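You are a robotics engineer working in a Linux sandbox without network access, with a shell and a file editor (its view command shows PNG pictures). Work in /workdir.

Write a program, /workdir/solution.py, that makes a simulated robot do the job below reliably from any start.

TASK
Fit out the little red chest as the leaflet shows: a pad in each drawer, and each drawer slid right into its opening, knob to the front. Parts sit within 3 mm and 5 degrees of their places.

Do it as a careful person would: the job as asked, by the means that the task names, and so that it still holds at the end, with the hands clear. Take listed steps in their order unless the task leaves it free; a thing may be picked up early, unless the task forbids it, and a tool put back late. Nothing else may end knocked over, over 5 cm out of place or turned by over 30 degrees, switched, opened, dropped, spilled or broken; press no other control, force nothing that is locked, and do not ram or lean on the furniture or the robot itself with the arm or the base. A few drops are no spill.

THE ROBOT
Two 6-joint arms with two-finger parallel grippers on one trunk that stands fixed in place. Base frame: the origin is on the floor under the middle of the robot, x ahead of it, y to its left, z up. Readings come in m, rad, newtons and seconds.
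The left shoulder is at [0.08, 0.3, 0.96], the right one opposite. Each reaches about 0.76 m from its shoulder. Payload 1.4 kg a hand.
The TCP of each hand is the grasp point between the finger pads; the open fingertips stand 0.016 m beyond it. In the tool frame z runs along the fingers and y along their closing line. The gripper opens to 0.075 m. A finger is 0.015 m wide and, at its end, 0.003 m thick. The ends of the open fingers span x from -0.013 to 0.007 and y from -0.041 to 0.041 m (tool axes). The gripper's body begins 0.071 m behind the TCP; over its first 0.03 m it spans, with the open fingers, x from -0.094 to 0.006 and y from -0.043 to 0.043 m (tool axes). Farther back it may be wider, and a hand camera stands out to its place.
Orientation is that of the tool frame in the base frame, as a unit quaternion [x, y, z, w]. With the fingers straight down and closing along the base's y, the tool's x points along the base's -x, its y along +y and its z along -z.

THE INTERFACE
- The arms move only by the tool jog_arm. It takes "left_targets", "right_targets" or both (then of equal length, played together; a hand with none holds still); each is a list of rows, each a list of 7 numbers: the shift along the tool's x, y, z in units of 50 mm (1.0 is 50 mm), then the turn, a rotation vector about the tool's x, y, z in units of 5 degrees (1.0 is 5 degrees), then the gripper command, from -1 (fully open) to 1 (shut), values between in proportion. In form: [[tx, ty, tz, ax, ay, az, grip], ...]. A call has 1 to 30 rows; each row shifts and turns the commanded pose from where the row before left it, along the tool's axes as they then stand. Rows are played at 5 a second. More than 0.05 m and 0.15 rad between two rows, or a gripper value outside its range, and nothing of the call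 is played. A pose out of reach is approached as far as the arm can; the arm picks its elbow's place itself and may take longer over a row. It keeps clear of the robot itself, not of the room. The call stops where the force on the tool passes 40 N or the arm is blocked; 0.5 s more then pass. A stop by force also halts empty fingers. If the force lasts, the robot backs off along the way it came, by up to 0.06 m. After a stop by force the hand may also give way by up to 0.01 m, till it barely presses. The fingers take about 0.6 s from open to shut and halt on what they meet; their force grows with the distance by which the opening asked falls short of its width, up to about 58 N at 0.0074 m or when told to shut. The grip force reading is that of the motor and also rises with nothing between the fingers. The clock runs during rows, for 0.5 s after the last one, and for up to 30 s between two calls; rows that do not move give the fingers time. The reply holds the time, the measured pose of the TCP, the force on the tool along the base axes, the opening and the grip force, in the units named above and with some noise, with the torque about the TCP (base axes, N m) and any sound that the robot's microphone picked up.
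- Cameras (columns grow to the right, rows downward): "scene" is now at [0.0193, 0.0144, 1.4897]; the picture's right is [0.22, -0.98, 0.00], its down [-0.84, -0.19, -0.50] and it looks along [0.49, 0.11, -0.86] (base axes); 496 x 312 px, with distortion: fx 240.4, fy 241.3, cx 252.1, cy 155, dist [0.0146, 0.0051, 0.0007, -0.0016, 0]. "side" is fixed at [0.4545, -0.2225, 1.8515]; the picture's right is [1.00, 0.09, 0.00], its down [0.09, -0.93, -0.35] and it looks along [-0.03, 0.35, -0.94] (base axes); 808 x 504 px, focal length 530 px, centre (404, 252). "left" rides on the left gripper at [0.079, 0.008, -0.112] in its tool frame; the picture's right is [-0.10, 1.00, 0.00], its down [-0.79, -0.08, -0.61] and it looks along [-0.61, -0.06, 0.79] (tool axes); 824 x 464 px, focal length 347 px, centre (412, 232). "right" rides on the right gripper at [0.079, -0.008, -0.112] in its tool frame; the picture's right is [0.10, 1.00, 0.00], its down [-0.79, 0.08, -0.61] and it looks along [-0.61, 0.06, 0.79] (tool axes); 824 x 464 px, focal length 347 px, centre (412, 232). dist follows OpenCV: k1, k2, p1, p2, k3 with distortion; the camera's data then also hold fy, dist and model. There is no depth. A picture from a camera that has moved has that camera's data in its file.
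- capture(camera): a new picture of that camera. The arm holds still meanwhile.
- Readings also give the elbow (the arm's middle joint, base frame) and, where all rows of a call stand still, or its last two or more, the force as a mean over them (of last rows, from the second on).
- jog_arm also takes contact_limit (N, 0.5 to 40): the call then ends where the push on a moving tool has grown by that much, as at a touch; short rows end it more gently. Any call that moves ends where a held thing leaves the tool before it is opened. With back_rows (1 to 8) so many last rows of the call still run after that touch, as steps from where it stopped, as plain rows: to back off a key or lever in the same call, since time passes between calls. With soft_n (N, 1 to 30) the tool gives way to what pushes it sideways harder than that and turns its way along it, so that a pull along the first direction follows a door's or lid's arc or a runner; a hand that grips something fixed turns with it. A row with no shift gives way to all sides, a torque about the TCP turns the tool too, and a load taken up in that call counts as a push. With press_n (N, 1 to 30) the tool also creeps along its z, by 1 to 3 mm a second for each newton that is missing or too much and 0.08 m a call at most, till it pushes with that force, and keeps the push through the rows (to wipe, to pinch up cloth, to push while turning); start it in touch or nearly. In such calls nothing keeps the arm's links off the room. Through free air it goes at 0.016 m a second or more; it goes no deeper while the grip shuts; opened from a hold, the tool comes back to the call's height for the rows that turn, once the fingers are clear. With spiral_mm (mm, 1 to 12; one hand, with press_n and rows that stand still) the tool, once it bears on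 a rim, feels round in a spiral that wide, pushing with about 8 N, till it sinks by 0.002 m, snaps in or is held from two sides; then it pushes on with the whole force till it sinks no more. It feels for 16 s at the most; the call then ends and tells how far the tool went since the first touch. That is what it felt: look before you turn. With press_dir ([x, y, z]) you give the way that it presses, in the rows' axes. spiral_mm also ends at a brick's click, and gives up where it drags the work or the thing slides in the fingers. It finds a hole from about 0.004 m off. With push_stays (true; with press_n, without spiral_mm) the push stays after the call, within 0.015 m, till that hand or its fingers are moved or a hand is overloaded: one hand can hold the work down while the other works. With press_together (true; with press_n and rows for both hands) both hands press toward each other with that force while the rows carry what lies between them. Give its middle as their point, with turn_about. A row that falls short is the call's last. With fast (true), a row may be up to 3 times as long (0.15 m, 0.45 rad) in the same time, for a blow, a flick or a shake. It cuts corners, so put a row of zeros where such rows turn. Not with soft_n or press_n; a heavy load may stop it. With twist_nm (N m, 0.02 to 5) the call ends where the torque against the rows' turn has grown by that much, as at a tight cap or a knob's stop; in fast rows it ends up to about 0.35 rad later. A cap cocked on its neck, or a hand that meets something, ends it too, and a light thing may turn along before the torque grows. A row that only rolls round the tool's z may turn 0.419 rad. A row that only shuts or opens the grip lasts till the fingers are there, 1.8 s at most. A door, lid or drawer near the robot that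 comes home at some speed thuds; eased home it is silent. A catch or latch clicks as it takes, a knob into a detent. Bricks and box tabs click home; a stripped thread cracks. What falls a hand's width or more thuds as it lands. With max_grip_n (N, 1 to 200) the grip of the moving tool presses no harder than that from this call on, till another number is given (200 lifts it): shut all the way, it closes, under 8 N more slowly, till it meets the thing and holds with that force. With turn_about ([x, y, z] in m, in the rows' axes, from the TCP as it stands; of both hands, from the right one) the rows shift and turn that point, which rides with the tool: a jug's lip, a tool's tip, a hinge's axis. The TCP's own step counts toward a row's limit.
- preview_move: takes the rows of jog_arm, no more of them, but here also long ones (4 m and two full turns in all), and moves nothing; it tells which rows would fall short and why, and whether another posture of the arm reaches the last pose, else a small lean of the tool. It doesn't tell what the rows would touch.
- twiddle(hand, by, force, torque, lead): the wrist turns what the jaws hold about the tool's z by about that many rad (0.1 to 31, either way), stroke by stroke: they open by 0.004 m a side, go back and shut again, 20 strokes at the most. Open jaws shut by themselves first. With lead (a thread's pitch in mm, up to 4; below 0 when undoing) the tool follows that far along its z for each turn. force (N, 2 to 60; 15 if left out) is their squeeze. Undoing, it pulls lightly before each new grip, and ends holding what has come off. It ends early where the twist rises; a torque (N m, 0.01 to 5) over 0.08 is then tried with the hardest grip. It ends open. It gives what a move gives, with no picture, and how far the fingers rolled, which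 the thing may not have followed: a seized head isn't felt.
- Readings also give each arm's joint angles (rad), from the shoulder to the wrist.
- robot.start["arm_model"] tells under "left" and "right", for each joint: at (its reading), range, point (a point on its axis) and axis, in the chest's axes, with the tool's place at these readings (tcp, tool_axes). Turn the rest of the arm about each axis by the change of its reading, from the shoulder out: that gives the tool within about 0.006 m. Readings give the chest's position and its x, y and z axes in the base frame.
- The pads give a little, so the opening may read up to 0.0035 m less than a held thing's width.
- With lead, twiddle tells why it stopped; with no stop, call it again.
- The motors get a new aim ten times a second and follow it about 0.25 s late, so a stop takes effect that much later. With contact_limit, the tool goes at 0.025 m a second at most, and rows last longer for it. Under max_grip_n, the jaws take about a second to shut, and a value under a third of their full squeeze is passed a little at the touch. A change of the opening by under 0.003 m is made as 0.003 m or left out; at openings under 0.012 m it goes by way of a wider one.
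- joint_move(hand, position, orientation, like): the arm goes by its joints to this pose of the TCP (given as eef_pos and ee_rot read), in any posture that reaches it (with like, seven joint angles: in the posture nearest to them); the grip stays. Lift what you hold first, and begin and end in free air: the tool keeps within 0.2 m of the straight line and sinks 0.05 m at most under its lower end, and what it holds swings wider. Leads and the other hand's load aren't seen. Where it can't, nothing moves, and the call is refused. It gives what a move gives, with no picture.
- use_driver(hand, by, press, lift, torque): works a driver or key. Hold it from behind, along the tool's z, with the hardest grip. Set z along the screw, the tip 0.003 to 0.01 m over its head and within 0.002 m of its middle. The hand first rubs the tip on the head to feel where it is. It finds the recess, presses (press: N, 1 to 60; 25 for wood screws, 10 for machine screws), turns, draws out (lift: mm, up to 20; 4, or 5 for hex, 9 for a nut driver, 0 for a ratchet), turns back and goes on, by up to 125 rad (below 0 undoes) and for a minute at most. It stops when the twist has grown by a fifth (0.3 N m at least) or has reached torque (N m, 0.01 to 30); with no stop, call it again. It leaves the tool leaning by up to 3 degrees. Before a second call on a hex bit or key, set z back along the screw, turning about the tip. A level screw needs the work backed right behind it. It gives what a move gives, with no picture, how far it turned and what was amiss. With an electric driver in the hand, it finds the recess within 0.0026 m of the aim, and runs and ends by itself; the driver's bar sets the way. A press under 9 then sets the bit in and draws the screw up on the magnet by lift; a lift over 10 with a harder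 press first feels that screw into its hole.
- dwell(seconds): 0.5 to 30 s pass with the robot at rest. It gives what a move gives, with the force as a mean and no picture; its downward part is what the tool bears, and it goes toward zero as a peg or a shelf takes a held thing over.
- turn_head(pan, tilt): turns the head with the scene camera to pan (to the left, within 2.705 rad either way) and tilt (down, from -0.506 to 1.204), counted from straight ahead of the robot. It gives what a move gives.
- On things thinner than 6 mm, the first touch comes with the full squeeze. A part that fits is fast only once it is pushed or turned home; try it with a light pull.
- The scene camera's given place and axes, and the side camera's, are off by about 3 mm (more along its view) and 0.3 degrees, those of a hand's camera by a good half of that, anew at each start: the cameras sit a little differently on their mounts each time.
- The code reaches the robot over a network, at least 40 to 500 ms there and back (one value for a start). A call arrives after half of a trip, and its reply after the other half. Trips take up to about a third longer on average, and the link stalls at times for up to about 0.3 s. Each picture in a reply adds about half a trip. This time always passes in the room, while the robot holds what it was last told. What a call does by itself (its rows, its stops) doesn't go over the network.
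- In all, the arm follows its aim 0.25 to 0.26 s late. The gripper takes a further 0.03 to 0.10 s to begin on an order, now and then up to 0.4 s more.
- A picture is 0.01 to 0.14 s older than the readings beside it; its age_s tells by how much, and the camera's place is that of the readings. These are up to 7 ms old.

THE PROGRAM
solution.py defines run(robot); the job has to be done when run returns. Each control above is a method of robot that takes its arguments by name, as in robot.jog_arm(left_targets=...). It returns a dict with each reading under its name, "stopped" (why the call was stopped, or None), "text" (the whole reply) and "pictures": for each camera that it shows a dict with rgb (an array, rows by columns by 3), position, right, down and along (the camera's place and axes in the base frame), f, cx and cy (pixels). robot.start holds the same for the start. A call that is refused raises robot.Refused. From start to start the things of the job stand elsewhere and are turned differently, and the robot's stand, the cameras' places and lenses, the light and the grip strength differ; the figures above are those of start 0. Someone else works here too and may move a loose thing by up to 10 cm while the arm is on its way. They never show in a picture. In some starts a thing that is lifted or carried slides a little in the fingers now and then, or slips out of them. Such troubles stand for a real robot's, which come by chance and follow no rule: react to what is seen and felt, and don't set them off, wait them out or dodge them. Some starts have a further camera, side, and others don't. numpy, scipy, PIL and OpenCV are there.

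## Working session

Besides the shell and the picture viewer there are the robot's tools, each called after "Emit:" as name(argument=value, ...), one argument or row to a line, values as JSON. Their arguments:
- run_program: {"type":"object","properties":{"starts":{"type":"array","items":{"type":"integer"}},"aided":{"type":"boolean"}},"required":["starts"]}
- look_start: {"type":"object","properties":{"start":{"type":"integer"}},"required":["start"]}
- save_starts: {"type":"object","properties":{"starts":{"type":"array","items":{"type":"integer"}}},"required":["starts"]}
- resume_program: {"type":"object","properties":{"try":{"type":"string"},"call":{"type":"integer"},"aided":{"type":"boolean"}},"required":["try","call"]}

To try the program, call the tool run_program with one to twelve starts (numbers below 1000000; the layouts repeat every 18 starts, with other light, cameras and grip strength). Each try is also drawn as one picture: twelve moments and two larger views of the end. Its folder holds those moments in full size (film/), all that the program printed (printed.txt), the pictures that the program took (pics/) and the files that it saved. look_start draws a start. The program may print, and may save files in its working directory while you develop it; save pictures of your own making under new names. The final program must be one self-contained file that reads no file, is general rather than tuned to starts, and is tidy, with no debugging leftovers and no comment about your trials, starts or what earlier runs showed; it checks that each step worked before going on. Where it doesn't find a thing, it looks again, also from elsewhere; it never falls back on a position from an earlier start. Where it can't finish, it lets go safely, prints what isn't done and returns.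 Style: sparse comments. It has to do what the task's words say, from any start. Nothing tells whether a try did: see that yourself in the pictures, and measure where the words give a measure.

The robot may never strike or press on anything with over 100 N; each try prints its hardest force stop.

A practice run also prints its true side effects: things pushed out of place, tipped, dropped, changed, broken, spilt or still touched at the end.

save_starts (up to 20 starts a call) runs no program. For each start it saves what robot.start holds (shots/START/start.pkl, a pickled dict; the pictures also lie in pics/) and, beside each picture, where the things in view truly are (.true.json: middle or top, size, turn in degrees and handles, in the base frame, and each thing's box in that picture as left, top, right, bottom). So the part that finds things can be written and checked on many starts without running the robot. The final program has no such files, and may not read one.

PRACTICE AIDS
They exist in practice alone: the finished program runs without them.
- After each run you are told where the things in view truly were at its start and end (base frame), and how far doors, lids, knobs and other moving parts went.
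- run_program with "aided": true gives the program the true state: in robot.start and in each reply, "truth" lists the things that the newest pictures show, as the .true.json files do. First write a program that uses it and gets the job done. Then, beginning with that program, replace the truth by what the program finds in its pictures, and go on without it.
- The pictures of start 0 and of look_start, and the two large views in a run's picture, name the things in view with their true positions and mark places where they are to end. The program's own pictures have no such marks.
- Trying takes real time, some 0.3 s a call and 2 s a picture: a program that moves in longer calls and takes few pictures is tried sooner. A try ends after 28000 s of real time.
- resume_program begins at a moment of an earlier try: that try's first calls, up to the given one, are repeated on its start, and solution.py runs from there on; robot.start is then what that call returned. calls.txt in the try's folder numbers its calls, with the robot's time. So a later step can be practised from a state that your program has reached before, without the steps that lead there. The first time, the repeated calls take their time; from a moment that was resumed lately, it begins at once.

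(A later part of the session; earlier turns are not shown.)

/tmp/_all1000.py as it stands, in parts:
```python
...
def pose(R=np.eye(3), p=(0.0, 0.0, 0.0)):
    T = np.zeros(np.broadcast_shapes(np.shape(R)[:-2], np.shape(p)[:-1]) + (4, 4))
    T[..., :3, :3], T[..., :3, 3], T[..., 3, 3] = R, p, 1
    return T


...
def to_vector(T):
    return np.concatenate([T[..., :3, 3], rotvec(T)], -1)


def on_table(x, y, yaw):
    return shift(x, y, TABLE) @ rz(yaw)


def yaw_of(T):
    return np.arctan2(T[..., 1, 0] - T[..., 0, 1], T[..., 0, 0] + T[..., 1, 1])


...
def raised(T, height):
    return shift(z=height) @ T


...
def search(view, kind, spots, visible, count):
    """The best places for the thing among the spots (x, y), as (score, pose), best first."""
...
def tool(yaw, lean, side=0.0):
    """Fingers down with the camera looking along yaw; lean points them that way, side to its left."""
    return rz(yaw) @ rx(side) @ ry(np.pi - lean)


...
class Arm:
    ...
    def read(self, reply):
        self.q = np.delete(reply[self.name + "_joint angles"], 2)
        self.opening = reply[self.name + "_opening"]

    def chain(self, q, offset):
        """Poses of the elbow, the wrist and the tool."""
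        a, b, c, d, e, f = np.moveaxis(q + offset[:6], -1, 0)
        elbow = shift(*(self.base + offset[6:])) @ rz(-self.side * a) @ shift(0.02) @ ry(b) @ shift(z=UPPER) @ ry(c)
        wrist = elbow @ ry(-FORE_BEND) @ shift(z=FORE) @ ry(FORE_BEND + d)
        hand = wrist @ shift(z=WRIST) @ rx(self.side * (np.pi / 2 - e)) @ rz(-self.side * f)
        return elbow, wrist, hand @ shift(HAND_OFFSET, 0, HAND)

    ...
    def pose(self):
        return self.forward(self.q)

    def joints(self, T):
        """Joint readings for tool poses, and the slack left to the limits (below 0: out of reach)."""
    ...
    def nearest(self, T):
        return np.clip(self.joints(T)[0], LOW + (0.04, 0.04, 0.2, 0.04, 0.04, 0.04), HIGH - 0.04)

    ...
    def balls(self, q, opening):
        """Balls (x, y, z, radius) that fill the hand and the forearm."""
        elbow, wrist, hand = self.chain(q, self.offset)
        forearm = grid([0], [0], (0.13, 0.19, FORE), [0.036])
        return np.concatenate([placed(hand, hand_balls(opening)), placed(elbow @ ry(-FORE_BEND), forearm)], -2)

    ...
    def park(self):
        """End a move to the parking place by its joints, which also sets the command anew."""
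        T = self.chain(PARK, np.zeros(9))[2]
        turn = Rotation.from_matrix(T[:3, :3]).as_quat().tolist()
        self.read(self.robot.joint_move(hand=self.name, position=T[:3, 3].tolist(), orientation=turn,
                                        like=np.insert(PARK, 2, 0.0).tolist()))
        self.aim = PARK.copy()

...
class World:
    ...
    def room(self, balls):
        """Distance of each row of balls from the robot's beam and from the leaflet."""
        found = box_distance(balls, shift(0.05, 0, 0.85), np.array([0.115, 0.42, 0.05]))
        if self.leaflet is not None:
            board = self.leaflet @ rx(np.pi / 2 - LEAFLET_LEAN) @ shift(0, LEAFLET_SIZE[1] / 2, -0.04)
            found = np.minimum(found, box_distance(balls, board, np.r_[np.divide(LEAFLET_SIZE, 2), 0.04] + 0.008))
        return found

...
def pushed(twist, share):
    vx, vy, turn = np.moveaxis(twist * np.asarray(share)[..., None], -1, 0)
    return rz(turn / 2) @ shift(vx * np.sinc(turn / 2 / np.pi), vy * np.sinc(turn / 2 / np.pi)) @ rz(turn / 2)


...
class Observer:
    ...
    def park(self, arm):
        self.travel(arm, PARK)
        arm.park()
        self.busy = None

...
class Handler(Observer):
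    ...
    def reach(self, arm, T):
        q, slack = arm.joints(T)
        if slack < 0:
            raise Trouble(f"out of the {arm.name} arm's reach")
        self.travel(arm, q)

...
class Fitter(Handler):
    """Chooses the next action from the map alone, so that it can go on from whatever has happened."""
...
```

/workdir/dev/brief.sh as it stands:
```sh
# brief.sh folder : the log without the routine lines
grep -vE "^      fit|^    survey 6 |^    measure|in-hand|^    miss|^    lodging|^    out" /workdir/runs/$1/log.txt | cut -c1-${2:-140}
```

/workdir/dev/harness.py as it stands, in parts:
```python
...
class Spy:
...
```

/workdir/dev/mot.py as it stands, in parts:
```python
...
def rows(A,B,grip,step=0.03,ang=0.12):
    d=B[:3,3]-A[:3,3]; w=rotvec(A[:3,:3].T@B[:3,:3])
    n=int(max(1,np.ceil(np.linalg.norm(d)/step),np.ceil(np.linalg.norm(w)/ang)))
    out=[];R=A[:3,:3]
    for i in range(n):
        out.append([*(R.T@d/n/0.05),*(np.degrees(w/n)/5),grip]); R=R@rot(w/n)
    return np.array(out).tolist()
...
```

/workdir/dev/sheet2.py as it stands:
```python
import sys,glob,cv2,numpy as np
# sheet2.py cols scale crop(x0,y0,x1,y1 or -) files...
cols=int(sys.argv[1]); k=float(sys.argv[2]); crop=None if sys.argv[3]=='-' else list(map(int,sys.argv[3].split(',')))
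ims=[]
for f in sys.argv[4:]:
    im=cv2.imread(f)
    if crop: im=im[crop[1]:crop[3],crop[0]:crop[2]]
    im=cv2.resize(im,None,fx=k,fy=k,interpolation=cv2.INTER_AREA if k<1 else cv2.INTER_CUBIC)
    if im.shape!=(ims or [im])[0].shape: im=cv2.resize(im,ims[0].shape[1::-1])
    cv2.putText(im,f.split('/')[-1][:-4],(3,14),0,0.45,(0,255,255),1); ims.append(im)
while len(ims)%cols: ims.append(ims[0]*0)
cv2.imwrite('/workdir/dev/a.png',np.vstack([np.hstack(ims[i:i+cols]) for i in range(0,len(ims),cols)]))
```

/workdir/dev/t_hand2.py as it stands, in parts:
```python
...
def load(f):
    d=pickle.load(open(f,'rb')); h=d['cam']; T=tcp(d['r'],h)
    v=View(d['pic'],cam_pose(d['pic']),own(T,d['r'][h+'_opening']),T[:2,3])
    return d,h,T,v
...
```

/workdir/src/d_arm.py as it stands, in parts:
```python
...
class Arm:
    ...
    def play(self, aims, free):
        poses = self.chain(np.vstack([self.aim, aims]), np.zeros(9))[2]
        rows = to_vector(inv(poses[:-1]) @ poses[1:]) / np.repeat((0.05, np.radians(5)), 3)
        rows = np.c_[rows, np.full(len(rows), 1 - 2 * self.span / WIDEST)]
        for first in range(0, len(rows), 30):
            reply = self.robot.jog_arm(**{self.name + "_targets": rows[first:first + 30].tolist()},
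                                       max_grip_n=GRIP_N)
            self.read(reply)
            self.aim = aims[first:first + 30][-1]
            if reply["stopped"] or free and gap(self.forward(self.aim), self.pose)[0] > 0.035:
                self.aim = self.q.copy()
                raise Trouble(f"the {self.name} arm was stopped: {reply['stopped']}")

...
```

Emit:
run_program(
  starts=[7,1,4,14],
  aided=true,
)

```text
start 7: the program ran to its end; ended at 1459 s after 631 calls; force stops 0; side effects: none; picture: runs/020_start7/film.png
truly, at the start (base frame, m): drawer chest case middle [0.507, -0.064, 0.785], turned 93.0 degrees; card drawer middle [0.372, -0.304, 0.755], turned -91.0 degrees; brooch pad middle [0.55, 0.188, 0.751], turned -90.0 degrees; card drawer middle [0.335, 0.074, 0.755], turned -62.0 degrees; brooch pad middle [0.685, -0.311, 0.751], turned -78.0 degrees; card drawer middle [0.354, -0.179, 0.755], turned -133.0 degrees; ring pad middle [0.617, 0.277, 0.751], turned -87.0 degrees; card drawer middle [0.337, 0.25, 0.755], turned -89.0 degrees; ring pad middle [0.516, -0.199, 0.751], turned 69.0 degrees
truly, at the end (base frame, m): drawer chest case middle [0.413, -0.037, 0.785], turned 154.0 degrees; card drawer middle [0.444, -0.042, 0.775], turned 155.0 degrees; brooch pad middle [0.386, -0.022, 0.774], turned 154.0 degrees; card drawer middle [0.389, -0.015, 0.775], turned 154.0 degrees; brooch pad middle [0.441, -0.048, 0.774], turned 155.0 degrees; card drawer middle [0.445, -0.042, 0.81], turned 155.0 degrees; ring pad middle [0.385, -0.022, 0.809], turned 155.0 degrees; card drawer middle [0.389, -0.016, 0.81], turned 155.0 degrees; ring pad middle [0.441, -0.049, 0.809], turned -25.0 degrees;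 movement cover middle [0.485, -0.5, 0.756], turned 0.0 degrees; long divider middle [0.505, -0.59, 0.761], turned 0.0 degrees; parts rest middle [0.51, -0.5, 0.747], turned 0.0 degrees; short divider middle [0.505, -0.635, 0.761], turned 0.0 degrees
Looking again: the chest part has moved

start 1: the program ran to its end; ended at 1290 s after 686 calls; force stops 0; side effects: none; picture: runs/020_start1/film.png
truly, at the start (base frame, m): drawer chest case middle [0.539, 0.094, 0.785], turned 110.0 degrees; card drawer middle [0.368, -0.168, 0.755], turned -98.0 degrees; brooch pad middle [0.507, 0.246, 0.751], turned -96.0 degrees; card drawer middle [0.352, 0.192, 0.755], turned 126.0 degrees; brooch pad middle [0.559, -0.175, 0.751], turned 41.0 degrees; card drawer middle [0.331, -0.051, 0.755], turned -59.0 degrees; ring pad middle [0.492, 0.36, 0.751], turned -67.0 degrees; card drawer middle [0.31, 0.368, 0.755], turned -166.0 degrees; ring pad middle [0.471, -0.027, 0.751], turned -87.0 degrees; movement cover middle [0.435, -0.4, 0.756], turned 0.0 degrees
truly, at the end (base frame, m): drawer chest case middle [0.467, 0.087, 0.785], turned 178.0 degrees; card drawer middle [0.498, 0.095, 0.775], turned 178.0 degrees; brooch pad middle [0.436, 0.09, 0.774], turned -2.0 degrees; card drawer middle [0.436, 0.097, 0.775], turned 178.0 degrees; brooch pad middle [0.497, 0.089, 0.774], turned -2.0 degrees; card drawer middle [0.499, 0.095, 0.81], turned 178.0 degrees; ring pad middle [0.437, 0.09, 0.809], turned -2.0 degrees; card drawer middle [0.437, 0.097, 0.81], turned 178.0 degrees; ring pad middle [0.499, 0.088, 0.809], turned 179.0 degrees; movement cover middle [0.435, -0.4, 0.756], turned 0.0 degrees; long divider middle [0.455,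 -0.49, 0.761], turned 0.0 degrees; short divider middle [0.455, -0.535, 0.761], turned 0.0 degrees; short divider middle [0.455, -0.58, 0.761], turned 0.0 degrees; divider rack middle [0.455, -0.535, 0.748], turned -90.0 degrees; parts rest middle [0.46, -0.4, 0.747], turned 0.0 degrees; wing knob middle [0.505, -0.4, 0.759], turned -90.0 degrees
Looking again: the yellow drawer's pad isn't seated
Looking again: the left arm was stopped: stopped in row 12 (left hand): the held thing left the tool; the commanded pose is now the measured one

start 4: the program ran to its end; ended at 799 s after 371 calls; force stops 0; side effects: none; picture: runs/020_start4/film.png
truly, at the start (base frame, m): drawer chest case middle [0.456, 0.033, 0.785], turned 66.0 degrees; card drawer middle [0.207, -0.177, 0.755], turned 36.0 degrees; brooch pad middle [0.648, 0.056, 0.751], turned -155.0 degrees; card drawer middle [0.515, 0.17, 0.755], turned -143.0 degrees; brooch pad middle [0.373, -0.305, 0.751], turned -137.0 degrees; card drawer middle [0.315, -0.083, 0.755], turned -141.0 degrees; ring pad middle [0.725, 0.182, 0.751], turned -115.0 degrees; card drawer middle [0.606, 0.237, 0.755], turned 35.0 degrees; ring pad middle [0.395, -0.182, 0.751], turned -111.0 degrees; movement cover middle [0.166, -0.378, 0.756], turned -45.0 degrees; parts rest middle [0.184, -0.396, 0.747], turned -45.0 degrees; wing knob middle [0.216, -0.428, 0.759], turned -135.0 degrees; long divider middle [0.117, -0.456, 0.761], turned -45.0 degrees; leaflet middle [0.708, -0.247, 0.873], turned -129.0 degrees
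truly, at the end (base frame, m): drawer chest case middle [0.481, 0.02, 0.785], turned 16.0 degrees; card drawer middle [0.232, -0.18, 0.755], turned 35.0 degrees; brooch pad middle [0.648, 0.056, 0.751], turned -155.0 degrees; card drawer middle [0.554, 0.161, 0.755], turned -131.0 degrees; brooch pad middle [0.229, -0.174, 0.754], turned 35.0 degrees; card drawer middle [0.315, -0.083, 0.755], turned -141.0 degrees; ring pad middle [0.725, 0.182, 0.751], turned -115.0 degrees; card drawer middle [0.606, 0.237, 0.755], turned 35.0 degrees; ring pad middle [0.395, -0.182, 0.751], turned -111.0 degrees; movement cover middle [0.166, -0.378, 0.756], turned -45.0 degrees; parts rest middle [0.184, -0.396, 0.747], turned -45.0 degrees; wing knob middle [0.216, -0.428, 0.759], turned -135.0 degrees; long divider middle [0.117, -0.456, 0.761], turned -45.0 degrees; short divider middle [0.085, -0.488, 0.761], turned -45.0 degrees; divider rack middle [0.085, -0.488, 0.748], turned -135.0 degrees; short divider middle [0.053, -0.52, 0.761], turned -45.0 degrees
Looking again: the black part has moved
Looking again: the fingers met something at the teal part
Looking again: the fingers met something at the teal part
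Looking again: the fingers met something at the teal part
Looking again: the fingers met something at the teal part
Looking again: the fingers met something at the teal part
Looking again: the fingers met something at the teal part
Looking again: the fingers met something at the teal part
Looking again: the fingers met something at the teal part
Looking again: the fingers met something at the teal part
Looking again: the fingers met something at the teal part
Looking again: the fingers met something at the teal part
Looking again: the fingers met something at the teal part
Looking again: the fingers met something at the teal part
Looking again: the fingers met something at the teal part
Looking again: the fingers met something at the teal part
Not done

start 14: the program ran to its end; ended at 1428 s after 603 calls; force stops 0; side effects: none; picture: runs/020_start14/film.png
truly, at the start (base frame, m): drawer chest case middle [0.515, -0.066, 0.785], turned -1.0 degrees; card drawer middle [0.389, -0.372, 0.755], turned -30.0 degrees; brooch pad middle [0.549, 0.04, 0.751], turned -115.0 degrees; card drawer middle [0.358, 0.024, 0.755], turned -66.0 degrees; brooch pad middle [0.446, -0.244, 0.751], turned -86.0 degrees; card drawer middle [0.332, -0.124, 0.755], turned -110.0 degrees; ring pad middle [0.515, 0.14, 0.751], turned -93.0 degrees; card drawer middle [0.368, 0.17, 0.755], turned -43.0 degrees; ring pad middle [0.568, -0.173, 0.751], turned -80.0 degrees
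truly, at the end (base frame, m): drawer chest case middle [0.512, -0.033, 0.785], turned -15.0 degrees; card drawer middle [0.479, -0.035, 0.775], turned -14.0 degrees; brooch pad middle [0.541, -0.043, 0.774], turned -15.0 degrees; card drawer middle [0.539, -0.05, 0.775], turned -15.0 degrees; brooch pad middle [0.482, -0.027, 0.774], turned -14.0 degrees; card drawer middle [0.479, -0.034, 0.81], turned -15.0 degrees; ring pad middle [0.481, -0.027, 0.809], turned -15.0 degrees; card drawer middle [0.539, -0.051, 0.81], turned -14.0 degrees; ring pad middle [0.541, -0.044, 0.809], turned -14.0 degrees; movement cover middle [0.485, -0.55, 0.756], turned 0.0 degrees; parts rest middle [0.51, -0.55, 0.747], turned 0.0 degrees; long divider middle [0.505, -0.64, 0.761], turned 0.0 degrees
Looking again: the teal drawer missed its opening
Looking again: the teal drawer missed its opening
Looking again: the black part isn't held as it should be
Looking again: the pink drawer missed its opening
```

```bash
cd /workdir/dev; bash brief.sh 020_start4 150 | head -50; echo; grep -A14 "pick.*teal" ../runs/020_start4/log.txt | cut -c1-150 | sed -n '1,12p'
```

```text
   6 find_front 
    contrast 0.19284284 24 20
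  12 pick right black (375,-312,42) g13
   !! pick the black part has moved
    survey 19 black (443,-303,47) > (436,-311,45) | brooch(434,-304,-136 z11)
  19 pick right black (436,-311,45) g7
  31 put right (407,-356,-4)
  41 pick right black (410,-355,-4) g6
  51 fill right teal (202,-175,37)
  67 drag right teal (207,-179,38)>(236,-171,38) lean 0.3
    survey 80 teal (236,-171,38) > (230,-180,36) | drawer(229,-174,36 z15) brooch(230,-174,36 z14)
  80 push left (461,29,64) stroke 5 x1 hand 25H > (425,47,64)
      play 88 19  lag [-17.   9. -15.] at [475.  23. 838.] q3 1.90
    survey 94 chest (425,47,64) > (432,42,66) | chest(427,47,66 z45)
  94 push left (432,42,66) stroke 2 x1 hand 17 > (437,75,47)
    survey 110 chest (437,76,46) > (450,76,49) | chest(444,80,49 z45)
    survey 110 yellow (522,158,-140) > (523,162,-136) | drawer(520,164,-143 z15)
 110 drag left yellow (523,162,-136)>(553,162,-136) lean 0.3
    survey 123 yellow (553,162,-136) > (541,159,-132) | drawer(535,162,-130 z15)
 123 drag left yellow (541,159,-132)>(569,149,-132) lean 0.6
 136 push left (450,76,49) stroke 12 x2 hand 2 > (486,18,14)
    survey 150 yellow (569,149,-132) > (562,151,-131) | drawer(560,156,-131 z15)
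 150 pick right teal (230,-180,36) g2
      play 157 6 free lag [ -2.  -0. -20.] at [ 251. -206.  780.] q3 2.51
   !! pick the fingers met something at the teal part
 164 pick right teal (230,-177,37) g2
      play 175 6 free lag [ -2.  -1. -22.] at [ 251. -206.  783.] q3 2.52
   !! pick the fingers met something at the teal part
      play 178 37 free lag [  1.  -2. -19.] at [ 144. -514. 1009.] q3 1.78
      play 179 2 free lag [  1.  -1. -19.] at [ 145. -514. 1009.] q3 1.78
 182 pick right teal (230,-177,37) g2
      play 188 6 free lag [ -2.   1. -25.] at [ 250. -207.  784.] q3 2.52
   !! pick the fingers met something at the teal part
      play 189 13 free lag [  2.   4. -20.] at [ 247. -209.  896.] q3 2.27
      play 191 36 free lag [ -0.  -2. -22.] at [ 145. -513. 1009.] q3 1.77
      play 192 2 free lag [  0.  -2. -22.] at [ 145. -513. 1009.] q3 1.77
 195 pick right teal (230,-177,37) g2
      play 203 6 free lag [ -3.  -0. -27.] at [ 250. -208.  786.] q3 2.52
   !! pick the fingers met something at the teal part
      play 204 13 free lag [  1.   2. -21.] at [ 246. -209.  896.] q3 2.26
      play 206 36 free lag [ -2.  -0. -22.] at [ 147. -515. 1009.] q3 1.76
      play 207 3 free lag [ -1.   2. -25.] at [ 146. -517. 1012.] q3 1.75
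 210 pick right teal (229,-178,37) g2
      play 217 6 free lag [  0.   3. -31.] at [ 245. -209.  789.] q3 2.53
   !! pick the fingers met something at the teal part
      play 218 13 free lag [  2.   4. -25.] at [ 240. -211.  900.] q3 2.26
      play 220 36 free lag [ -0.  -2. -30.] at [ 145. -513. 1015.] q3 1.74
      play 221 3 free lag [  0.   0. -33.] at [ 146. -516. 1019.] q3 1.72
 224 pick right teal (229,-178,37) g2
      play 230 6 free lag [  1.   1. -31.] at [ 244. -209.  788.] q3 2.52

 150 pick right teal (230,-180,36) g2
    measure 154 teal [0.83 0.83 0.21] (230,-180,36) > (230,-177,37) | drawer(229,-174,36 z15) brooch(230,-174,36 z14)
    lodging 0.28 106 0.29 seen 1.00
      play 157 6 free lag [ -2.  -0. -20.] at [ 251. -206.  780.] q3 2.51
   !! pick the fingers met something at the teal part
 164 pick right teal (230,-177,37) g2
    measure 172 teal [0.83 0.83 0.38] (230,-177,37) > (230,-177,37) | drawer(229,-174,36 z15) brooch(230,-174,36 z14)
    lodging 0.24 106 0.24 seen 1.00
      play 175 6 free lag [ -2.  -1. -22.] at [ 251. -206.  783.] q3 2.52
   !! pick the fingers met something at the teal part
      play 178 37 free lag [  1.  -2. -19.] at [ 144. -514. 1009.] q3 1.78
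      play 179 2 free lag [  1.  -1. -19.] at [ 145. -514. 1009.] q3 1.78
```

```bash
cd /workdir/dev; bash brief.sh 020_start7 130 | grep -E "push|chest|!!|end|play|STOP|SOUND"; echo; bash brief.sh 020_start1 130
```

```text
   !! find_front the chest part has moved
    survey 12 chest (597,-63,91) > (594,-50,95) | chest(594,-52,95 z45)
  47 push right (595,-50,94) stroke 2 x1 hand 22 > (583,-19,75)
    survey 58 chest (583,-18,75) > (595,-20,78) | chest(594,-21,78 z45)
  58 push left (595,-20,78) stroke 10 x2 hand 15 > (574,-82,116)
    survey 71 chest (574,-83,118) > (592,-56,100) | chest(591,-58,100 z45)
  71 push right (592,-56,100) stroke 2 x1 hand 22 > (578,-26,81)
    survey 82 chest (578,-25,80) > (590,-26,83) | chest(588,-28,82 z45)
  82 push left (590,-26,83) stroke 10 x2 hand 15 > (574,-89,121)
    survey 95 chest (574,-90,122) > (589,-61,103) | chest(588,-63,103 z45)
  95 push right (589,-61,103) stroke 2 x1 hand 22 > (573,-32,84)
    survey 106 chest (573,-31,83) > (585,-31,85) | chest(583,-33,85 z45)
 106 push left (585,-31,85) stroke 10 x2 hand 15 > (572,-95,123)
    survey 119 chest (572,-95,124) > (587,-65,105) | chest(584,-67,105 z45)
 119 push left (587,-65,105) stroke 10 x1 hand 6 > (586,-98,125)
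    survey 133 chest (587,-96,125) > (599,-94,119) | chest(594,-95,119 z45)
 133 push right (599,-94,119) stroke 0 x2 hand 31H > (559,-24,119)
 148 push left (557,-25,119) stroke 5 x2 hand 33H > (487,-64,119)
    survey 165 chest (488,-64,121) > (498,-63,123) | chest(494,-65,123 z45)
 165 push right (498,-63,123) stroke 5 x1 hand 25H > (464,-85,123)
      play 173 20  lag [-16. -11. -14.] at [509. -55. 838.] q3 1.78
    survey 179 chest (462,-85,123) > (469,-80,124) | chest(466,-82,123 z45)
 179 push right (469,-80,124) stroke 3 x2 hand 21 > (416,-29,149)
    survey 194 chest (415,-29,149) > (418,-34,153) | chest(415,-36,153 z45)
      play 225 6 free lag [ 3. -6. 18.] at [ 332. -277.  791.] q3 0.89
    survey 407 chest (416,-41,152) > (416,-35,153) | chest(414,-37,154 z45)
    survey 612 chest (416,-42,154) > (415,-36,154) | chest(413,-37,154 z45)
end calls 631 clock 1458.6 real 1306

   6 find_front 
    contrast 0.21255338 24 20
  12 pick right black (562,-174,41) g8
  22 fill right teal (376,-165,-96)
  37 pick right cream (475,-26,93) g7
      play 45 1 free lag [ -6.  -8. -15.] at [467. -24. 772.] q3 1.35
  52 put right (522,-105,116)
  62 push left (541,97,110) stroke 5 x2 hand 33H > (466,70,110)
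      play 70 31  lag [-17.  -3. -10.] at [517.  91. 834.] q3 1.83
  75 push right (467,69,110) stroke 3 x1 hand 22 > (451,103,123)
  87 push left (450,103,125) stroke 10 x2 hand 2 > (480,46,163)
    survey 101 chest (483,43,164) > (494,56,158) | chest(490,54,158 z45)
 101 push left (494,56,158) stroke 0 x1 hand 25H > (457,71,158)
      play 110 20  lag [-17.   5. -12.] at [521.  45. 837.] q3 1.70
    survey 116 chest (456,71,158) > (464,69,158) | chest(460,67,158 z45)
 116 pick left black (512,249,84) g8
 128 put left (597,310,144)
 138 pick left teal (380,-167,-97) g0
 149 slide left cell 0 side 0 (464,69,158)
 195 poke left cell 0 style 0
 225 pick left black (597,309,144) g12
 241 fill left yellow (348,190,127)
   !! fill the yellow drawer's pad isn't seated
 257 tamp left yellow
 270 pick left yellow (343,199,116) g9
 279 put left (301,127,151)
  STOP 280 jog_arm stopped in row 12 (left hand): the held thing left the tool; the commanded pose is now the measured one
   !! put the left arm was stopped: stopped in row 12 (left hand): the held thing left the tool; the commanded pose is now the mea
    survey 287 yellow None > (309,133,141) | brooch(305,131,-39 z14) drawer(305,130,141 z15)
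 287 pick right yellow (309,133,141) g9
 298 put right (300,128,-160)
 310 pick left yellow (300,128,-160) g0
 330 slide left cell 1 side 0 (460,67,157)
 377 poke left cell 1 style 0
 404 pick right cream (519,-106,117) g7
 415 fill right pink (340,-46,-60)
 431 pick left pink (343,-43,-60) g2
 442 put left (340,-40,-136)
 453 push right (459,66,157) stroke 15 x1 hand 7 > (478,91,178)
    survey 469 chest (480,91,179) > (472,91,177) | chest(468,88,178 z45)
 469 pick left pink (339,-41,-136) g0
 485 slide left cell 2 side 0 (472,91,177)
 527 poke left cell 2 style 0
 554 pick left cream (496,363,114) g7
 565 fill left purple (314,363,-167)
 596 pick left purple (315,361,-166) g0
 615 slide left cell 3 side 0 (468,89,177)
 660 poke left cell 3 style 0
end calls 686 clock 1289.1 real 1186
```

```bash
cd /workdir/dev; grep -A26 -E "^ +[0-9]+ slide" ../runs/020_start14/log.txt | grep -vE "in-hand|^--" | cut -c1-125 | head -120
```

```text
  45 slide right cell 0 side 1 (518,-67,-1)
    measure 47 chest [0.76 0.35 0.4  0.76] (518,-67,-1) > (517,-67,-1) | chest(515,-66,-1 z45)
      fit 47 teal 0.73 moved -0.0 -0.1 -0.2 / -0.2 -0.1 -0.2
      fit 47 teal 0.74 moved 0.0 -0.1 0.0 / -0.0 -0.0 -0.1
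      fit 49 chest 0.75 moved 0.8 -1.4 0.8 / -0.0 -0.1 0.1
      fit 49 chest 0.74 moved -0.1 -0.2 0.1 / 0.1 0.0 0.0
      fit 49 teal 0.73 moved 0.1 0.2 0.2 / 0.3 -0.2 -0.1
      fit 49 teal 0.75 moved 0.1 0.1 0.1 / 0.1 -0.2 -0.1
      fit 53 chest 0.69 moved 0.5 0.2 1.3 / -0.1 -0.2 0.1
      fit 53 chest 0.70 moved 0.1 0.2 0.2 / 0.2 -0.0 -0.2
      fit 53 teal 0.79 moved 0.0 0.2 0.1 / 0.2 -0.1 -0.0
      fit 53 teal 0.79 moved 0.0 0.0 0.0 / 0.0 -0.1 -0.0
    miss [-0.4  0.9 -0.2]
      fit 55 chest 0.79 moved -2.2 2.0 0.0 / 0.2 0.2 -1.8
      fit 55 chest 0.79 moved 0.5 0.8 0.4 / 0.7 -0.0 -0.7
      fit 55 teal 0.84 moved -0.5 0.6 1.7 / 2.6 0.3 0.4
      fit 55 teal 0.85 moved -0.1 0.1 0.0 / 0.1 0.2 0.1
    miss [ 1.8 -4.3  1.9]
      fit 57 chest 0.70 moved -3.5 12.3 1.9 / -0.0 1.5 0.6
      fit 57 chest 0.84 moved 4.4 4.0 -0.3 / 0.8 -1.7 -5.5
      fit 57 teal 0.78 moved -0.1 0.3 0.9 / 1.2 0.0 0.3
      fit 57 teal 0.77 moved -0.0 0.1 0.1 / 0.2 0.1 0.1
  81 slide right cell 0 side 1 (518,-50,-7)
    measure 83 chest [0.81 0.34 0.59 0.81] (518,-50,-7) > (517,-51,-8) | chest(513,-49,-7 z45)
      fit 83 teal 0.72 moved -0.1 -0.3 -0.1 / -0.2 -0.0 -0.4
      fit 83 teal 0.72 moved 0.0 -0.1 0.0 / -0.0 -0.1 -0.1
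      fit 85 chest 0.78 moved -1.8 1.8 1.2 / 0.1 0.1 0.1
      fit 85 chest 0.78 moved -0.0 0.4 0.2 / 0.3 -0.0 0.1
      fit 85 teal 0.81 moved 0.1 0.5 0.3 / 0.6 -0.2 -0.1
      fit 85 teal 0.81 moved 0.1 0.0 0.0 / 0.0 -0.2 -0.1
      fit 91 chest 0.71 moved 1.1 -2.0 1.6 / -0.2 0.2 -0.1
      fit 91 chest 0.70 moved 0.1 -0.1 0.7 / 0.2 0.3 -0.7
      fit 91 teal 0.82 moved 0.0 0.0 -0.0 / -0.0 -0.2 -0.0
      fit 91 teal 0.81 moved 0.0 -0.0 0.0 / 0.0 -0.1 -0.0
    miss [ 0.5  1.1 -0.8]
      fit 93 chest 0.79 moved -3.0 2.7 -1.7 / 0.6 -0.3 -0.5
      fit 93 chest 0.80 moved 0.5 1.0 0.3 / 0.5 -0.1 -0.6
      fit 93 teal 0.83 moved -0.3 -0.2 0.4 / 0.6 0.1 0.3
      fit 93 teal 0.82 moved -0.1 0.0 -0.0 / 0.0 0.2 0.1
    miss [ 1.  -4.1  1.7]
      fit 95 chest 0.78 moved -3.3 3.8 0.5 / -0.5 0.2 -1.2
      fit 95 chest 0.80 moved 2.0 2.8 -0.4 / 0.5 -0.2 -1.8
      fit 95 teal 0.72 moved -0.2 -0.0 0.8 / 1.1 -0.0 0.3
      fit 95 teal 0.75 moved -0.1 0.0 0.2 / 0.3 -0.0 0.2
 123 slide right cell 0 side 0 (511,-44,-9)
    measure 127 chest [0.76 0.61 0.36 0.75] (511,-44,-9) > (513,-45,-11) | chest(509,-43,-10 z45)
      fit 127 teal 0.74 moved -0.1 0.4 -0.1 / 0.1 0.1 -0.1
      fit 127 teal 0.74 moved -0.0 0.2 -0.0 / 0.0 0.1 0.0
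      fit 129 chest 0.77 moved -1.2 -0.2 -0.1 / 0.2 -0.1 -0.4
      fit 129 chest 0.78 moved 0.3 0.4 0.4 / 0.5 -0.0 -0.5
      fit 129 teal 0.76 moved 0.1 0.8 0.2 / 0.6 -0.2 -0.1
      fit 129 teal 0.76 moved 0.1 0.3 0.0 / 0.1 -0.2 -0.1
      fit 134 chest 0.83 moved -0.8 1.3 0.9 / 0.1 0.0 -0.2
      fit 134 chest 0.83 moved 0.2 0.6 0.5 / 0.6 0.0 -0.2
      fit 134 teal 0.77 moved 0.0 0.2 -0.0 / 0.0 -0.1 -0.1
      fit 134 teal 0.78 moved 0.0 0.1 0.0 / 0.0 -0.1 -0.0
    miss [ 0.8 -1.9 -1.2]
      fit 136 chest 0.83 moved 1.0 2.4 0.2 / 0.5 0.0 1.3
      fit 136 chest 0.84 moved 0.0 0.1 0.1 / 0.2 0.0 0.0
      fit 136 teal 0.83 moved -0.1 -0.3 0.5 / 0.6 0.1 0.2
      fit 136 teal 0.83 moved -0.0 -0.1 0.0 / -0.0 0.1 0.1
    miss [-1.  -1.9  1.2]
      fit 138 chest 0.79 moved 0.8 0.0 -0.7 / -0.6 -0.0 -0.4
      fit 138 chest 0.80 moved 0.2 0.2 -0.2 / -0.1 -0.0 -0.2
      fit 138 teal 0.72 moved 0.0 -0.3 0.0 / -0.0 0.1 -0.0
      fit 138 teal 0.72 moved -0.0 -0.1 0.0 / -0.1 0.1 0.0
 314 slide right cell 1 side 1 (513,-41,-10)
    measure 319 chest [0.68 0.68 0.23 0.68] (513,-41,-10) > (513,-45,-11) | chest(511,-43,-10 z45) drawer(480,-39,-10 z35) br
      fit 319 yellow 0.69 moved 0.0 0.4 -0.0 / 0.2 0.0 0.2
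      fit 319 yellow 0.69 moved -0.0 0.2 -0.0 / 0.1 0.1 0.1
      fit 322 chest 0.60 moved -1.2 -1.3 2.3 / -0.9 -1.2 1.1
      fit 322 chest 0.62 moved -0.4 -1.3 1.1 / -0.3 -0.7 1.6
      fit 322 yellow 0.76 moved -0.0 1.0 0.1 / 0.5 0.1 0.0
      fit 322 yellow 0.76 moved -0.0 0.6 -0.1 / 0.2 0.1 0.1
      fit 325 chest 0.66 moved -0.3 -0.3 0.1 / -0.2 -0.0 0.4
      fit 325 chest 0.64 moved -0.1 -0.5 0.4 / -0.2 -0.3 0.7
      fit 325 yellow 0.80 moved -0.0 0.4 -0.0 / 0.1 0.0 0.1
      fit 325 yellow 0.80 moved -0.0 0.3 -0.1 / 0.1 0.0 0.1
    miss [ 0.6  0.4 -0.1]
      fit 327 chest 0.80 moved -0.9 3.7 -2.0 / 1.0 1.4 -1.0
      fit 327 chest 0.81 moved -0.2 0.5 0.4 / 0.6 0.1 0.2
      fit 327 yellow 0.71 moved 0.1 -0.1 0.4 / 0.5 0.0 -0.1
      fit 327 yellow 0.71 moved 0.0 -0.1 0.0 / -0.0 -0.0 -0.1
    miss [ 1.5 -5.8  1.7]
      fit 329 chest 0.74 moved 0.6 1.5 1.0 / 0.2 -0.1 -0.0
      fit 329 chest 0.75 moved -0.2 0.3 -0.1 / -0.0 -0.0 0.1
      fit 329 yellow 0.50 moved -0.0 -0.1 0.6 / 0.8 0.0 -0.0
      fit 329 yellow 0.54 moved 0.1 -0.3 0.7 / 0.6 -0.1 -0.1
 410 slide right cell 2 side 0 (513,-43,-10)
    measure 412 chest [0.74 0.26 0.74 0.74] (513,-43,-10) > (513,-43,-10) | chest(511,-42,-10 z45) drawer(480,-39,-9 z35) bro
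      fit 412 pink 0.59 moved -0.1 0.3 -0.1 / 0.1 0.0 -0.0
      fit 412 pink 0.59 moved -0.0 0.2 -0.0 / 0.1 0.0 -0.0
      fit 414 chest 0.67 moved -1.4 0.5 -1.3 / -0.4 0.2 -0.1
      fit 414 chest 0.68 moved -0.1 0.2 -0.1 / -0.0 0.1 0.1
      fit 414 pink 0.69 moved 0.1 0.6 0.2 / 0.6 -0.1 -0.0
      fit 414 pink 0.70 moved 0.0 0.2 -0.0 / 0.0 -0.1 -0.0
      fit 420 chest 0.67 moved -0.3 1.0 1.5 / 0.3 -0.3 -0.1
      fit 420 chest 0.67 moved 0.1 0.1 0.1 / 0.1 -0.0 -0.1
      fit 420 pink 0.72 moved 0.0 0.4 -0.0 / 0.1 -0.0 -0.0
      fit 420 pink 0.72 moved 0.0 0.2 -0.0 / 0.0 -0.0 0.0
    miss [ 1.8 -0.4 -1.2]
      fit 422 chest 0.67 moved -0.9 3.5 1.2 / -0.1 0.2 -1.6
      fit 422 chest 0.68 moved 0.5 0.4 -0.0 / -0.0 -0.1 -0.8
      fit 422 pink 0.78 moved -0.5 1.4 1.6 / 3.1 0.2 0.4
      fit 422 pink 0.78 moved -0.1 0.1 -0.1 / -0.1 0.3 0.2
    miss [-1.8 -4.8  2.4]
      fit 424 chest 0.69 moved 0.0 6.1 -1.1 / -0.0 0.0 -3.4
      fit 424 chest 0.68 moved 0.1 0.1 0.1 / 0.1 -0.1 -0.2
      fit 424 pink 0.73 moved -0.0 -0.1 0.4 / 0.6 0.1 0.0
      fit 424 pink 0.73 moved -0.0 -0.0 0.2 / 0.2 0.0 0.0
 448 slide right cell 2 side 1 (513,-32,-15)
    measure 452 chest [0.75 0.54 0.71] (513,-32,-15) > (513,-33,-15) | chest(511,-33,-15 z45) drawer(481,-28,-14 z35) brooch(
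      fit 452 pink 0.69 moved 0.0 1.0 0.1 / 0.3 -0.1 -0.4
      fit 452 pink 0.71 moved 0.0 0.7 -0.1 / 0.1 0.1 -0.4
      fit 454 chest 0.74 moved -2.5 1.4 0.4 / 0.5 0.0 -0.1
      fit 454 chest 0.74 moved -0.1 0.1 0.3 / 0.4 -0.0 0.1
      fit 454 pink 0.58 moved 0.0 0.0 0.0 / 0.1 0.0 -0.2
      fit 454 pink 0.59 moved 0.0 0.0 -0.0 / -0.0 0.0 -0.1
      fit 456 chest 0.76 moved 0.3 0.3 0.9 / 0.1 -0.0 0.1
      fit 456 chest 0.77 moved -0.0 0.0 0.1 / 0.1 -0.0 0.0
```

```bash
cd /workdir/dev; sed -n '155,160p' ../runs/020_start4/calls.txt | cut -c1-300; cat > t_push.py <<'E'
from lib import *
import re
for f in sys.argv[1:]:
    L=open(f'../runs/{f}/log.txt').read().split('\n'); cur=None; rows=[]
    for l in L:
        m=re.search(r'chest\((-?\d+),(-?\d+),(-?\d+)',l); p=re.search(r'push (\w+) .*stroke (\d+) x(\d) hand (\w+)',l)
        if p: rows.append([p.groups(),None,None])
        elif m and rows:
            T=on_table(int(m[1])/1000,int(m[2])/1000,np.radians(int(m[3])))
            if rows[-1][1] is None: rows[-1][1]=T
            elif rows[-1][2] is None: rows[-1][2]=T
            if len(rows)>1 and rows[-2][2] is None: rows[-2][2]=T
    for (arm,st,c,h),A,B in rows:
        if A is None or B is None: continue
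        F=PUSH_FRAMES[int(st)]; D=inv(A)@B; P=pushed(PUSH_TWISTS[int(st)],float(c))
        def s(D): E=inv(F)@D@F; return '%4.0f %4.0f %4.0f'%(*(F[:2,:2].T@D[:2,3]*1000),np.degrees(yaw_of(D)))
        H=PUSH_HANDS[int(h.strip('H'))]
        print(f,arm[0],'stroke %2s x%s hand %3s'%(st,c,h),'aside %3.0f'%((inv(F)[1,3])*-1000),'z',H[:3,2],'pred',s(P),'| real',s(D))
E
python t_push.py 020_start7 020_start1 020_start4 020_start14
```

```text
155 357.6 s jog_arm
156 358.9 s jog_arm
157 360.3 s jog_arm
158 361.7 s jog_arm
159 368.4 s jog_arm
160 370.2 s jog_arm
020_start7 r stroke  2 x1 hand  22 aside  34 z [ 0.62 -0.42 -0.66] pred   32    9  -19 | real   31   -3  -17
020_start7 l stroke 10 x2 hand  15 aside -34 z [ 0.62  0.42 -0.66] pred   65   -7   38 | real   37    5   22
020_start7 r stroke  2 x1 hand  22 aside  34 z [ 0.62 -0.42 -0.66] pred   32    9  -19 | real   30   -2  -18
020_start7 l stroke 10 x2 hand  15 aside -34 z [ 0.62  0.42 -0.66] pred   65   -7   38 | real   35    5   21
020_start7 r stroke  2 x1 hand  22 aside  34 z [ 0.62 -0.42 -0.66] pred   32    9  -19 | real   30   -2  -18
020_start7 l stroke 10 x2 hand  15 aside -34 z [ 0.62  0.42 -0.66] pred   65   -7   38 | real   34    4   20
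020_start7 l stroke 10 x1 hand   6 aside -34 z [ 0.75  0.   -0.66] pred   32   -9   19 | real   30    2   14
020_start7 r stroke  0 x2 hand 31H aside   0 z [-0.44 -0.45 -0.78] pred   80    0    0 | real   80   -1    1
020_start7 l stroke  5 x2 hand 33H aside   0 z [-0.44  0.45 -0.78] pred   80    0    0 | real   74    4    3
020_start7 r stroke  5 x1 hand 25H aside   0 z [-0.63  0.   -0.78] pred   40    0    0 | real   33   -1    0
020_start7 r stroke  3 x2 hand  21 aside -34 z [ 0.43 -0.3  -0.85] pred   72   16   25 | real   66   18   30
020_start1 l stroke  5 x2 hand 33H aside   0 z [-0.44  0.45 -0.78] pred   80    0    0 | real   79    1    2
020_start1 r stroke  3 x1 hand  22 aside -34 z [ 0.62 -0.42 -0.66] pred   37    4   13 | real   33    4   13
020_start1 l stroke 10 x2 hand   2 aside -34 z [ 0.52  0.   -0.85] pred   65   -7   38 | real   57   10   33
020_start1 l stroke  0 x1 hand 25H aside   0 z [-0.63  0.   -0.78] pred   40    0    0 | real   33   -1    0
020_start1 r stroke 15 x1 hand   7 aside -50 z [ 0.75  0.   -0.66] pred   31   -8   21 | real   26   -0   20
020_start4 l stroke  5 x1 hand 25H aside   0 z [-0.63  0.   -0.78] pred   40    0    0 | real   32   -1    0
020_start4 l stroke  2 x1 hand  17 aside  34 z [ 0.24 -0.17 -0.96] pred   32    9  -19 | real   37   -2  -17
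```

```bash
cd /workdir/dev; R=../runs/020_start14; python sheet2.py 3 1.6 250,60,580,330 $R/v0053_teal.jpg $R/v0055_teal.jpg $R/v0057_teal.jpg $R/v0420_pink.jpg $R/v0422_pink.jpg $R/v0424_pink.jpg; grep -hE "^    miss|slide" ../runs/020_start{1,7,14}/log.txt ../runs/017_*/log.txt | awk '/ slide /{printf "\n%s",$0; next}{printf "%s",$0}' | sed 's/    miss//g' | cut -c1-150
```

```text
 149 slide left cell 0 side 0 (464,69,158) [ 0.4 -1.4 -0.8] [-2.1 -3.   1.7] [-0.3 -4.4  0.1]
 330 slide left cell 1 side 0 (460,67,157) [-0.4 -0.2  0.7] [-1.2 -2.5  1.2] [ 1.3 -2.  -0.1]
 485 slide left cell 2 side 0 (472,91,177) [-0.5 -0.6 -0.3] [-1.5 -1.   2.1] [ 0.4 -4.9 -0.5]
 615 slide left cell 3 side 0 (468,89,177) [ 0.8  0.3 -0.3] [-0.9 -0.8  2.5] [ 0.7 -2.5  0.3]
 249 slide left cell 0 side 0 (418,-34,153) [-0.3 -0.9 -1.8] [-2.5  0.8  0.6] [ 0.3 -2.8 -1.2]
 366 slide left cell 1 side 0 (417,-38,153) [-2.6  0.8  2.1] [-2.4 -1.9  1.1] [ 1.3 -2.3 -0.6]
 463 slide left cell 2 side 0 (417,-40,154) [ 0.6 -2.   0.8] [-1.3 -1.1  2.5] [ 0.8 -0.1  0.7]
 579 slide left cell 3 side 0 (415,-39,154) [0.1 0.6 0.4] [-0.9 -0.5  1.4] [ 1.9 -2.2 -0.4]
  45 slide right cell 0 side 1 (518,-67,-1) [-0.4  0.9 -0.2] [ 1.8 -4.3  1.9] [ -1.5 -22.5  -0.6]
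   !! slide the teal drawer missed its opening
  81 slide right cell 0 side 1 (518,-50,-7) [ 0.5  1.1 -0.8] [ 1.  -4.1  1.7] [ 0.4 -9.2 -0.6]
   !! slide the teal drawer missed its opening
 123 slide right cell 0 side 0 (511,-44,-9) [ 0.8 -1.9 -1.2] [-1.  -1.9  1.2] [-0.5 -2.  -0.6]
 314 slide right cell 1 side 1 (513,-41,-10) [ 0.6  0.4 -0.1] [ 1.5 -5.8  1.7] [-0.3 -3.6 -0.2]
 410 slide right cell 2 side 0 (513,-43,-10) [ 1.8 -0.4 -1.2] [-1.8 -4.8  2.4] [ -2.1 -11.4  -0.9]
   !! slide the pink drawer missed its opening
 448 slide right cell 2 side 1 (513,-32,-15) [-0.8 -0.  -1.1] [-0.1 -2.   3. ] [-1.2  0.2 -1.1]
 523 slide right cell 3 side 0 (512,-32,-15) [-2.2 -1.3 -3.8] [-1.3 -1.6  2.3] [-1.2  0.5 -0.4]
  78 slide right cell 0 side 0 (544,62,-99)
 185 slide right cell 1 side 0 (550,57,-99)
   !! slide the chest part isn't where it was
 212 slide left cell 1 side 0 (550,57,-99)
 286 slide left cell 2 side 0 (550,55,-99)
  45 slide right cell 0 side 0 (548,-1,-79)
 144 slide right cell 1 side 0 (547,0,-79)
 253 slide right cell 2 side 0 (547,0,-80)
 369 slide right cell 3 side 0 (548,1,-80)
   !! slide the purple part isn't held as it should be
 397 slide right cell 3 side 0 (552,-2,-80)
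   !! slide the purple part isn't held as it should be
 425 slide right cell 3 side 0 (551,-0,-80)
   !! slide the purple part isn't held as it should be
 454 slide right cell 3 side 0 (552,0,-80)
   !! slide the chest part isn't where it was
 482 slide right cell 3 side 0 (552,0,-80)
```

View /workdir/dev/a.png

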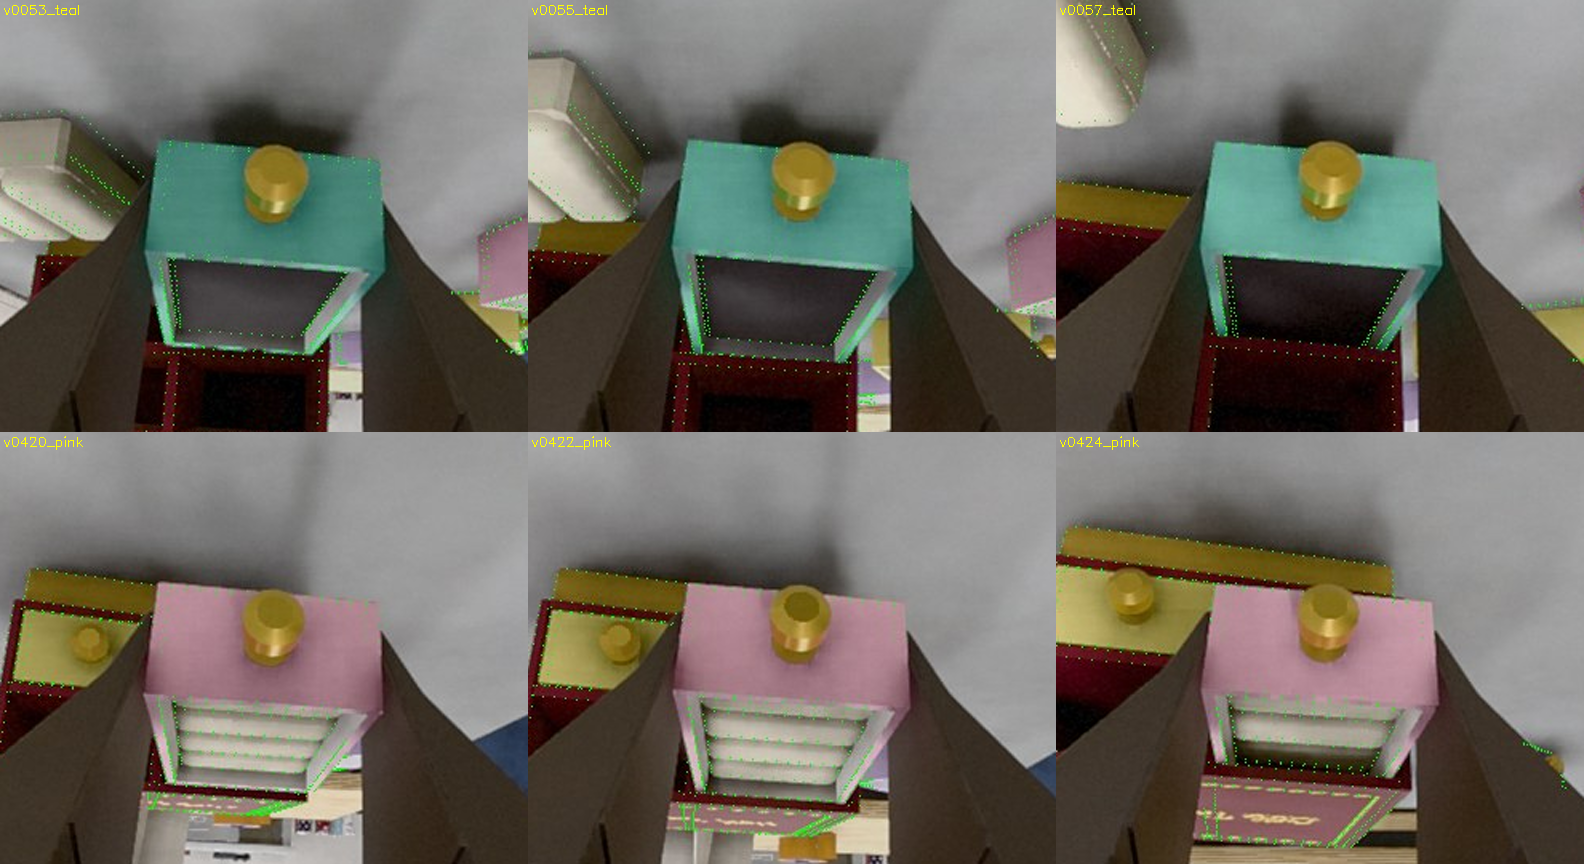

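```bash
cd /workdir; cat > dev/x_self.py <<'E'
from harness import *
def run(robot):
    spy=Spy(robot); f=Fitter(spy); w=f.world; rng=np.random.default_rng(0); out=[]
    for arm in f.arms: f.park(arm)
    for arm in f.arms:
        S0=pose(p=(0.33,0.2*arm.side,0.9))@tool(0,0.3); f.reach(arm,S0); n=0
        while n<220:
            T=pose(p=(rng.uniform(0.17,0.36),arm.side*rng.uniform(-0.2,0.45),rng.uniform(0.76,0.85)))@tool(rng.uniform(-3.14,3.14),rng.uniform(-0.3,0.8))
            q,sl=arm.joints(T)
            if sl<0.04: continue
            b=arm.balls(q,0.075); r=float(w.room(b))
            if r<0.0 or r>=0.04 and rng.random()>0.15: continue
            q1=arm.nearest(raised(T,0.12)); Q=np.vstack([arm.aim,np.linspace(arm.aim,q1,6)[1:],q]); P=arm.chain(Q,np.zeros(9))[2]
            rows=np.c_[to_vector(inv(P[:-1])@P[1:])/np.repeat((0.05,np.radians(5)),3),-np.ones(len(P)-1)]
            try: text=spy.preview_move(**{arm.name+'_targets':rows.tolist()})['text']
            except spy.Refused as e: text='REF '+str(e)
            out.append((arm.name,T,q,r,text)); n+=1
        f.park(arm)
    pickle.dump(out,open('self.pkl','wb'))
E
cat > solution.py <<'E'
import sys
sys.path.insert(0,'/workdir/dev')
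from x_self import run
E
```

```text
(no output)
```

Emit:
run_program(
  starts=[4],
  aided=true,
)

```text
start 4: the program ran to its end; ended at 96 s after 450 calls; force stops 0; side effects: none; picture: runs/021_start4/film.png
truly, at the start (base frame, m): drawer chest case middle [0.456, 0.033, 0.785], turned 66.0 degrees; card drawer middle [0.207, -0.177, 0.755], turned 36.0 degrees; brooch pad middle [0.648, 0.056, 0.751], turned -155.0 degrees; card drawer middle [0.515, 0.17, 0.755], turned -143.0 degrees; brooch pad middle [0.373, -0.305, 0.751], turned -137.0 degrees; card drawer middle [0.315, -0.083, 0.755], turned -141.0 degrees; ring pad middle [0.725, 0.182, 0.751], turned -115.0 degrees; card drawer middle [0.606, 0.237, 0.755], turned 35.0 degrees; ring pad middle [0.395, -0.182, 0.751], turned -111.0 degrees; movement cover middle [0.166, -0.378, 0.756], turned -45.0 degrees; parts rest middle [0.184, -0.396, 0.747], turned -45.0 degrees; wing knob middle [0.216, -0.428, 0.759], turned -135.0 degrees; long divider middle [0.117, -0.456, 0.761], turned -45.0 degrees; leaflet middle [0.708, -0.247, 0.873], turned -129.0 degrees
truly, at the end (base frame, m): drawer chest case middle [0.456, 0.033, 0.785], turned 66.0 degrees; card drawer middle [0.207, -0.177, 0.755], turned 36.0 degrees; brooch pad middle [0.648, 0.056, 0.751], turned -155.0 degrees; card drawer middle [0.515, 0.17, 0.755], turned -143.0 degrees; brooch pad middle [0.373, -0.305, 0.751], turned -137.0 degrees; card drawer middle [0.315, -0.083, 0.755], turned -141.0 degrees; ring pad middle [0.725, 0.182, 0.751], turned -115.0 degrees; card drawer middle [0.606, 0.237, 0.755], turned 35.0 degrees; ring pad middle [0.395, -0.182, 0.751], turned -111.0 degrees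; long divider middle [0.117, -0.456, 0.761], turned -45.0 degrees; short divider middle [0.085, -0.488, 0.761], turned -45.0 degrees; short divider middle [0.053, -0.52, 0.761], turned -45.0 degrees; divider rack middle [0.085, -0.488, 0.748], turned -135.0 degrees; wing knob middle [0.216, -0.428, 0.759], turned -135.0 degrees; movement cover middle [0.166, -0.378, 0.756], turned -45.0 degrees; parts rest middle [0.184, -0.396, 0.747], turned -45.0 degrees
```

```bash
cd /workdir/dev; python - <<'E'
from lib import *
import re,collections
O=pickle.load(open(glob.glob('../runs/021_start4/self.pkl')[0],'rb'))
C=collections.Counter(re.sub(r'-?[\d.]+','#',o[4])[:260] for o in O)
for k,v in C.most_common(8): print(v,k)
E
```

```text
433 every row is in reach
5 left hand would fall short: row # (row #: the arm would meet the robot's body; short by # m and # rad; no clear posture reaches the last pose from here; it does with the tool turned by [#, #, #] rad about the base axes)
2 right hand would fall short: row # (row #: the arm would meet the robot's body; short by # m and # rad; no clear posture reaches the last pose from here; it does with the tool turned by [#, #, #] rad about the base axes)
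```

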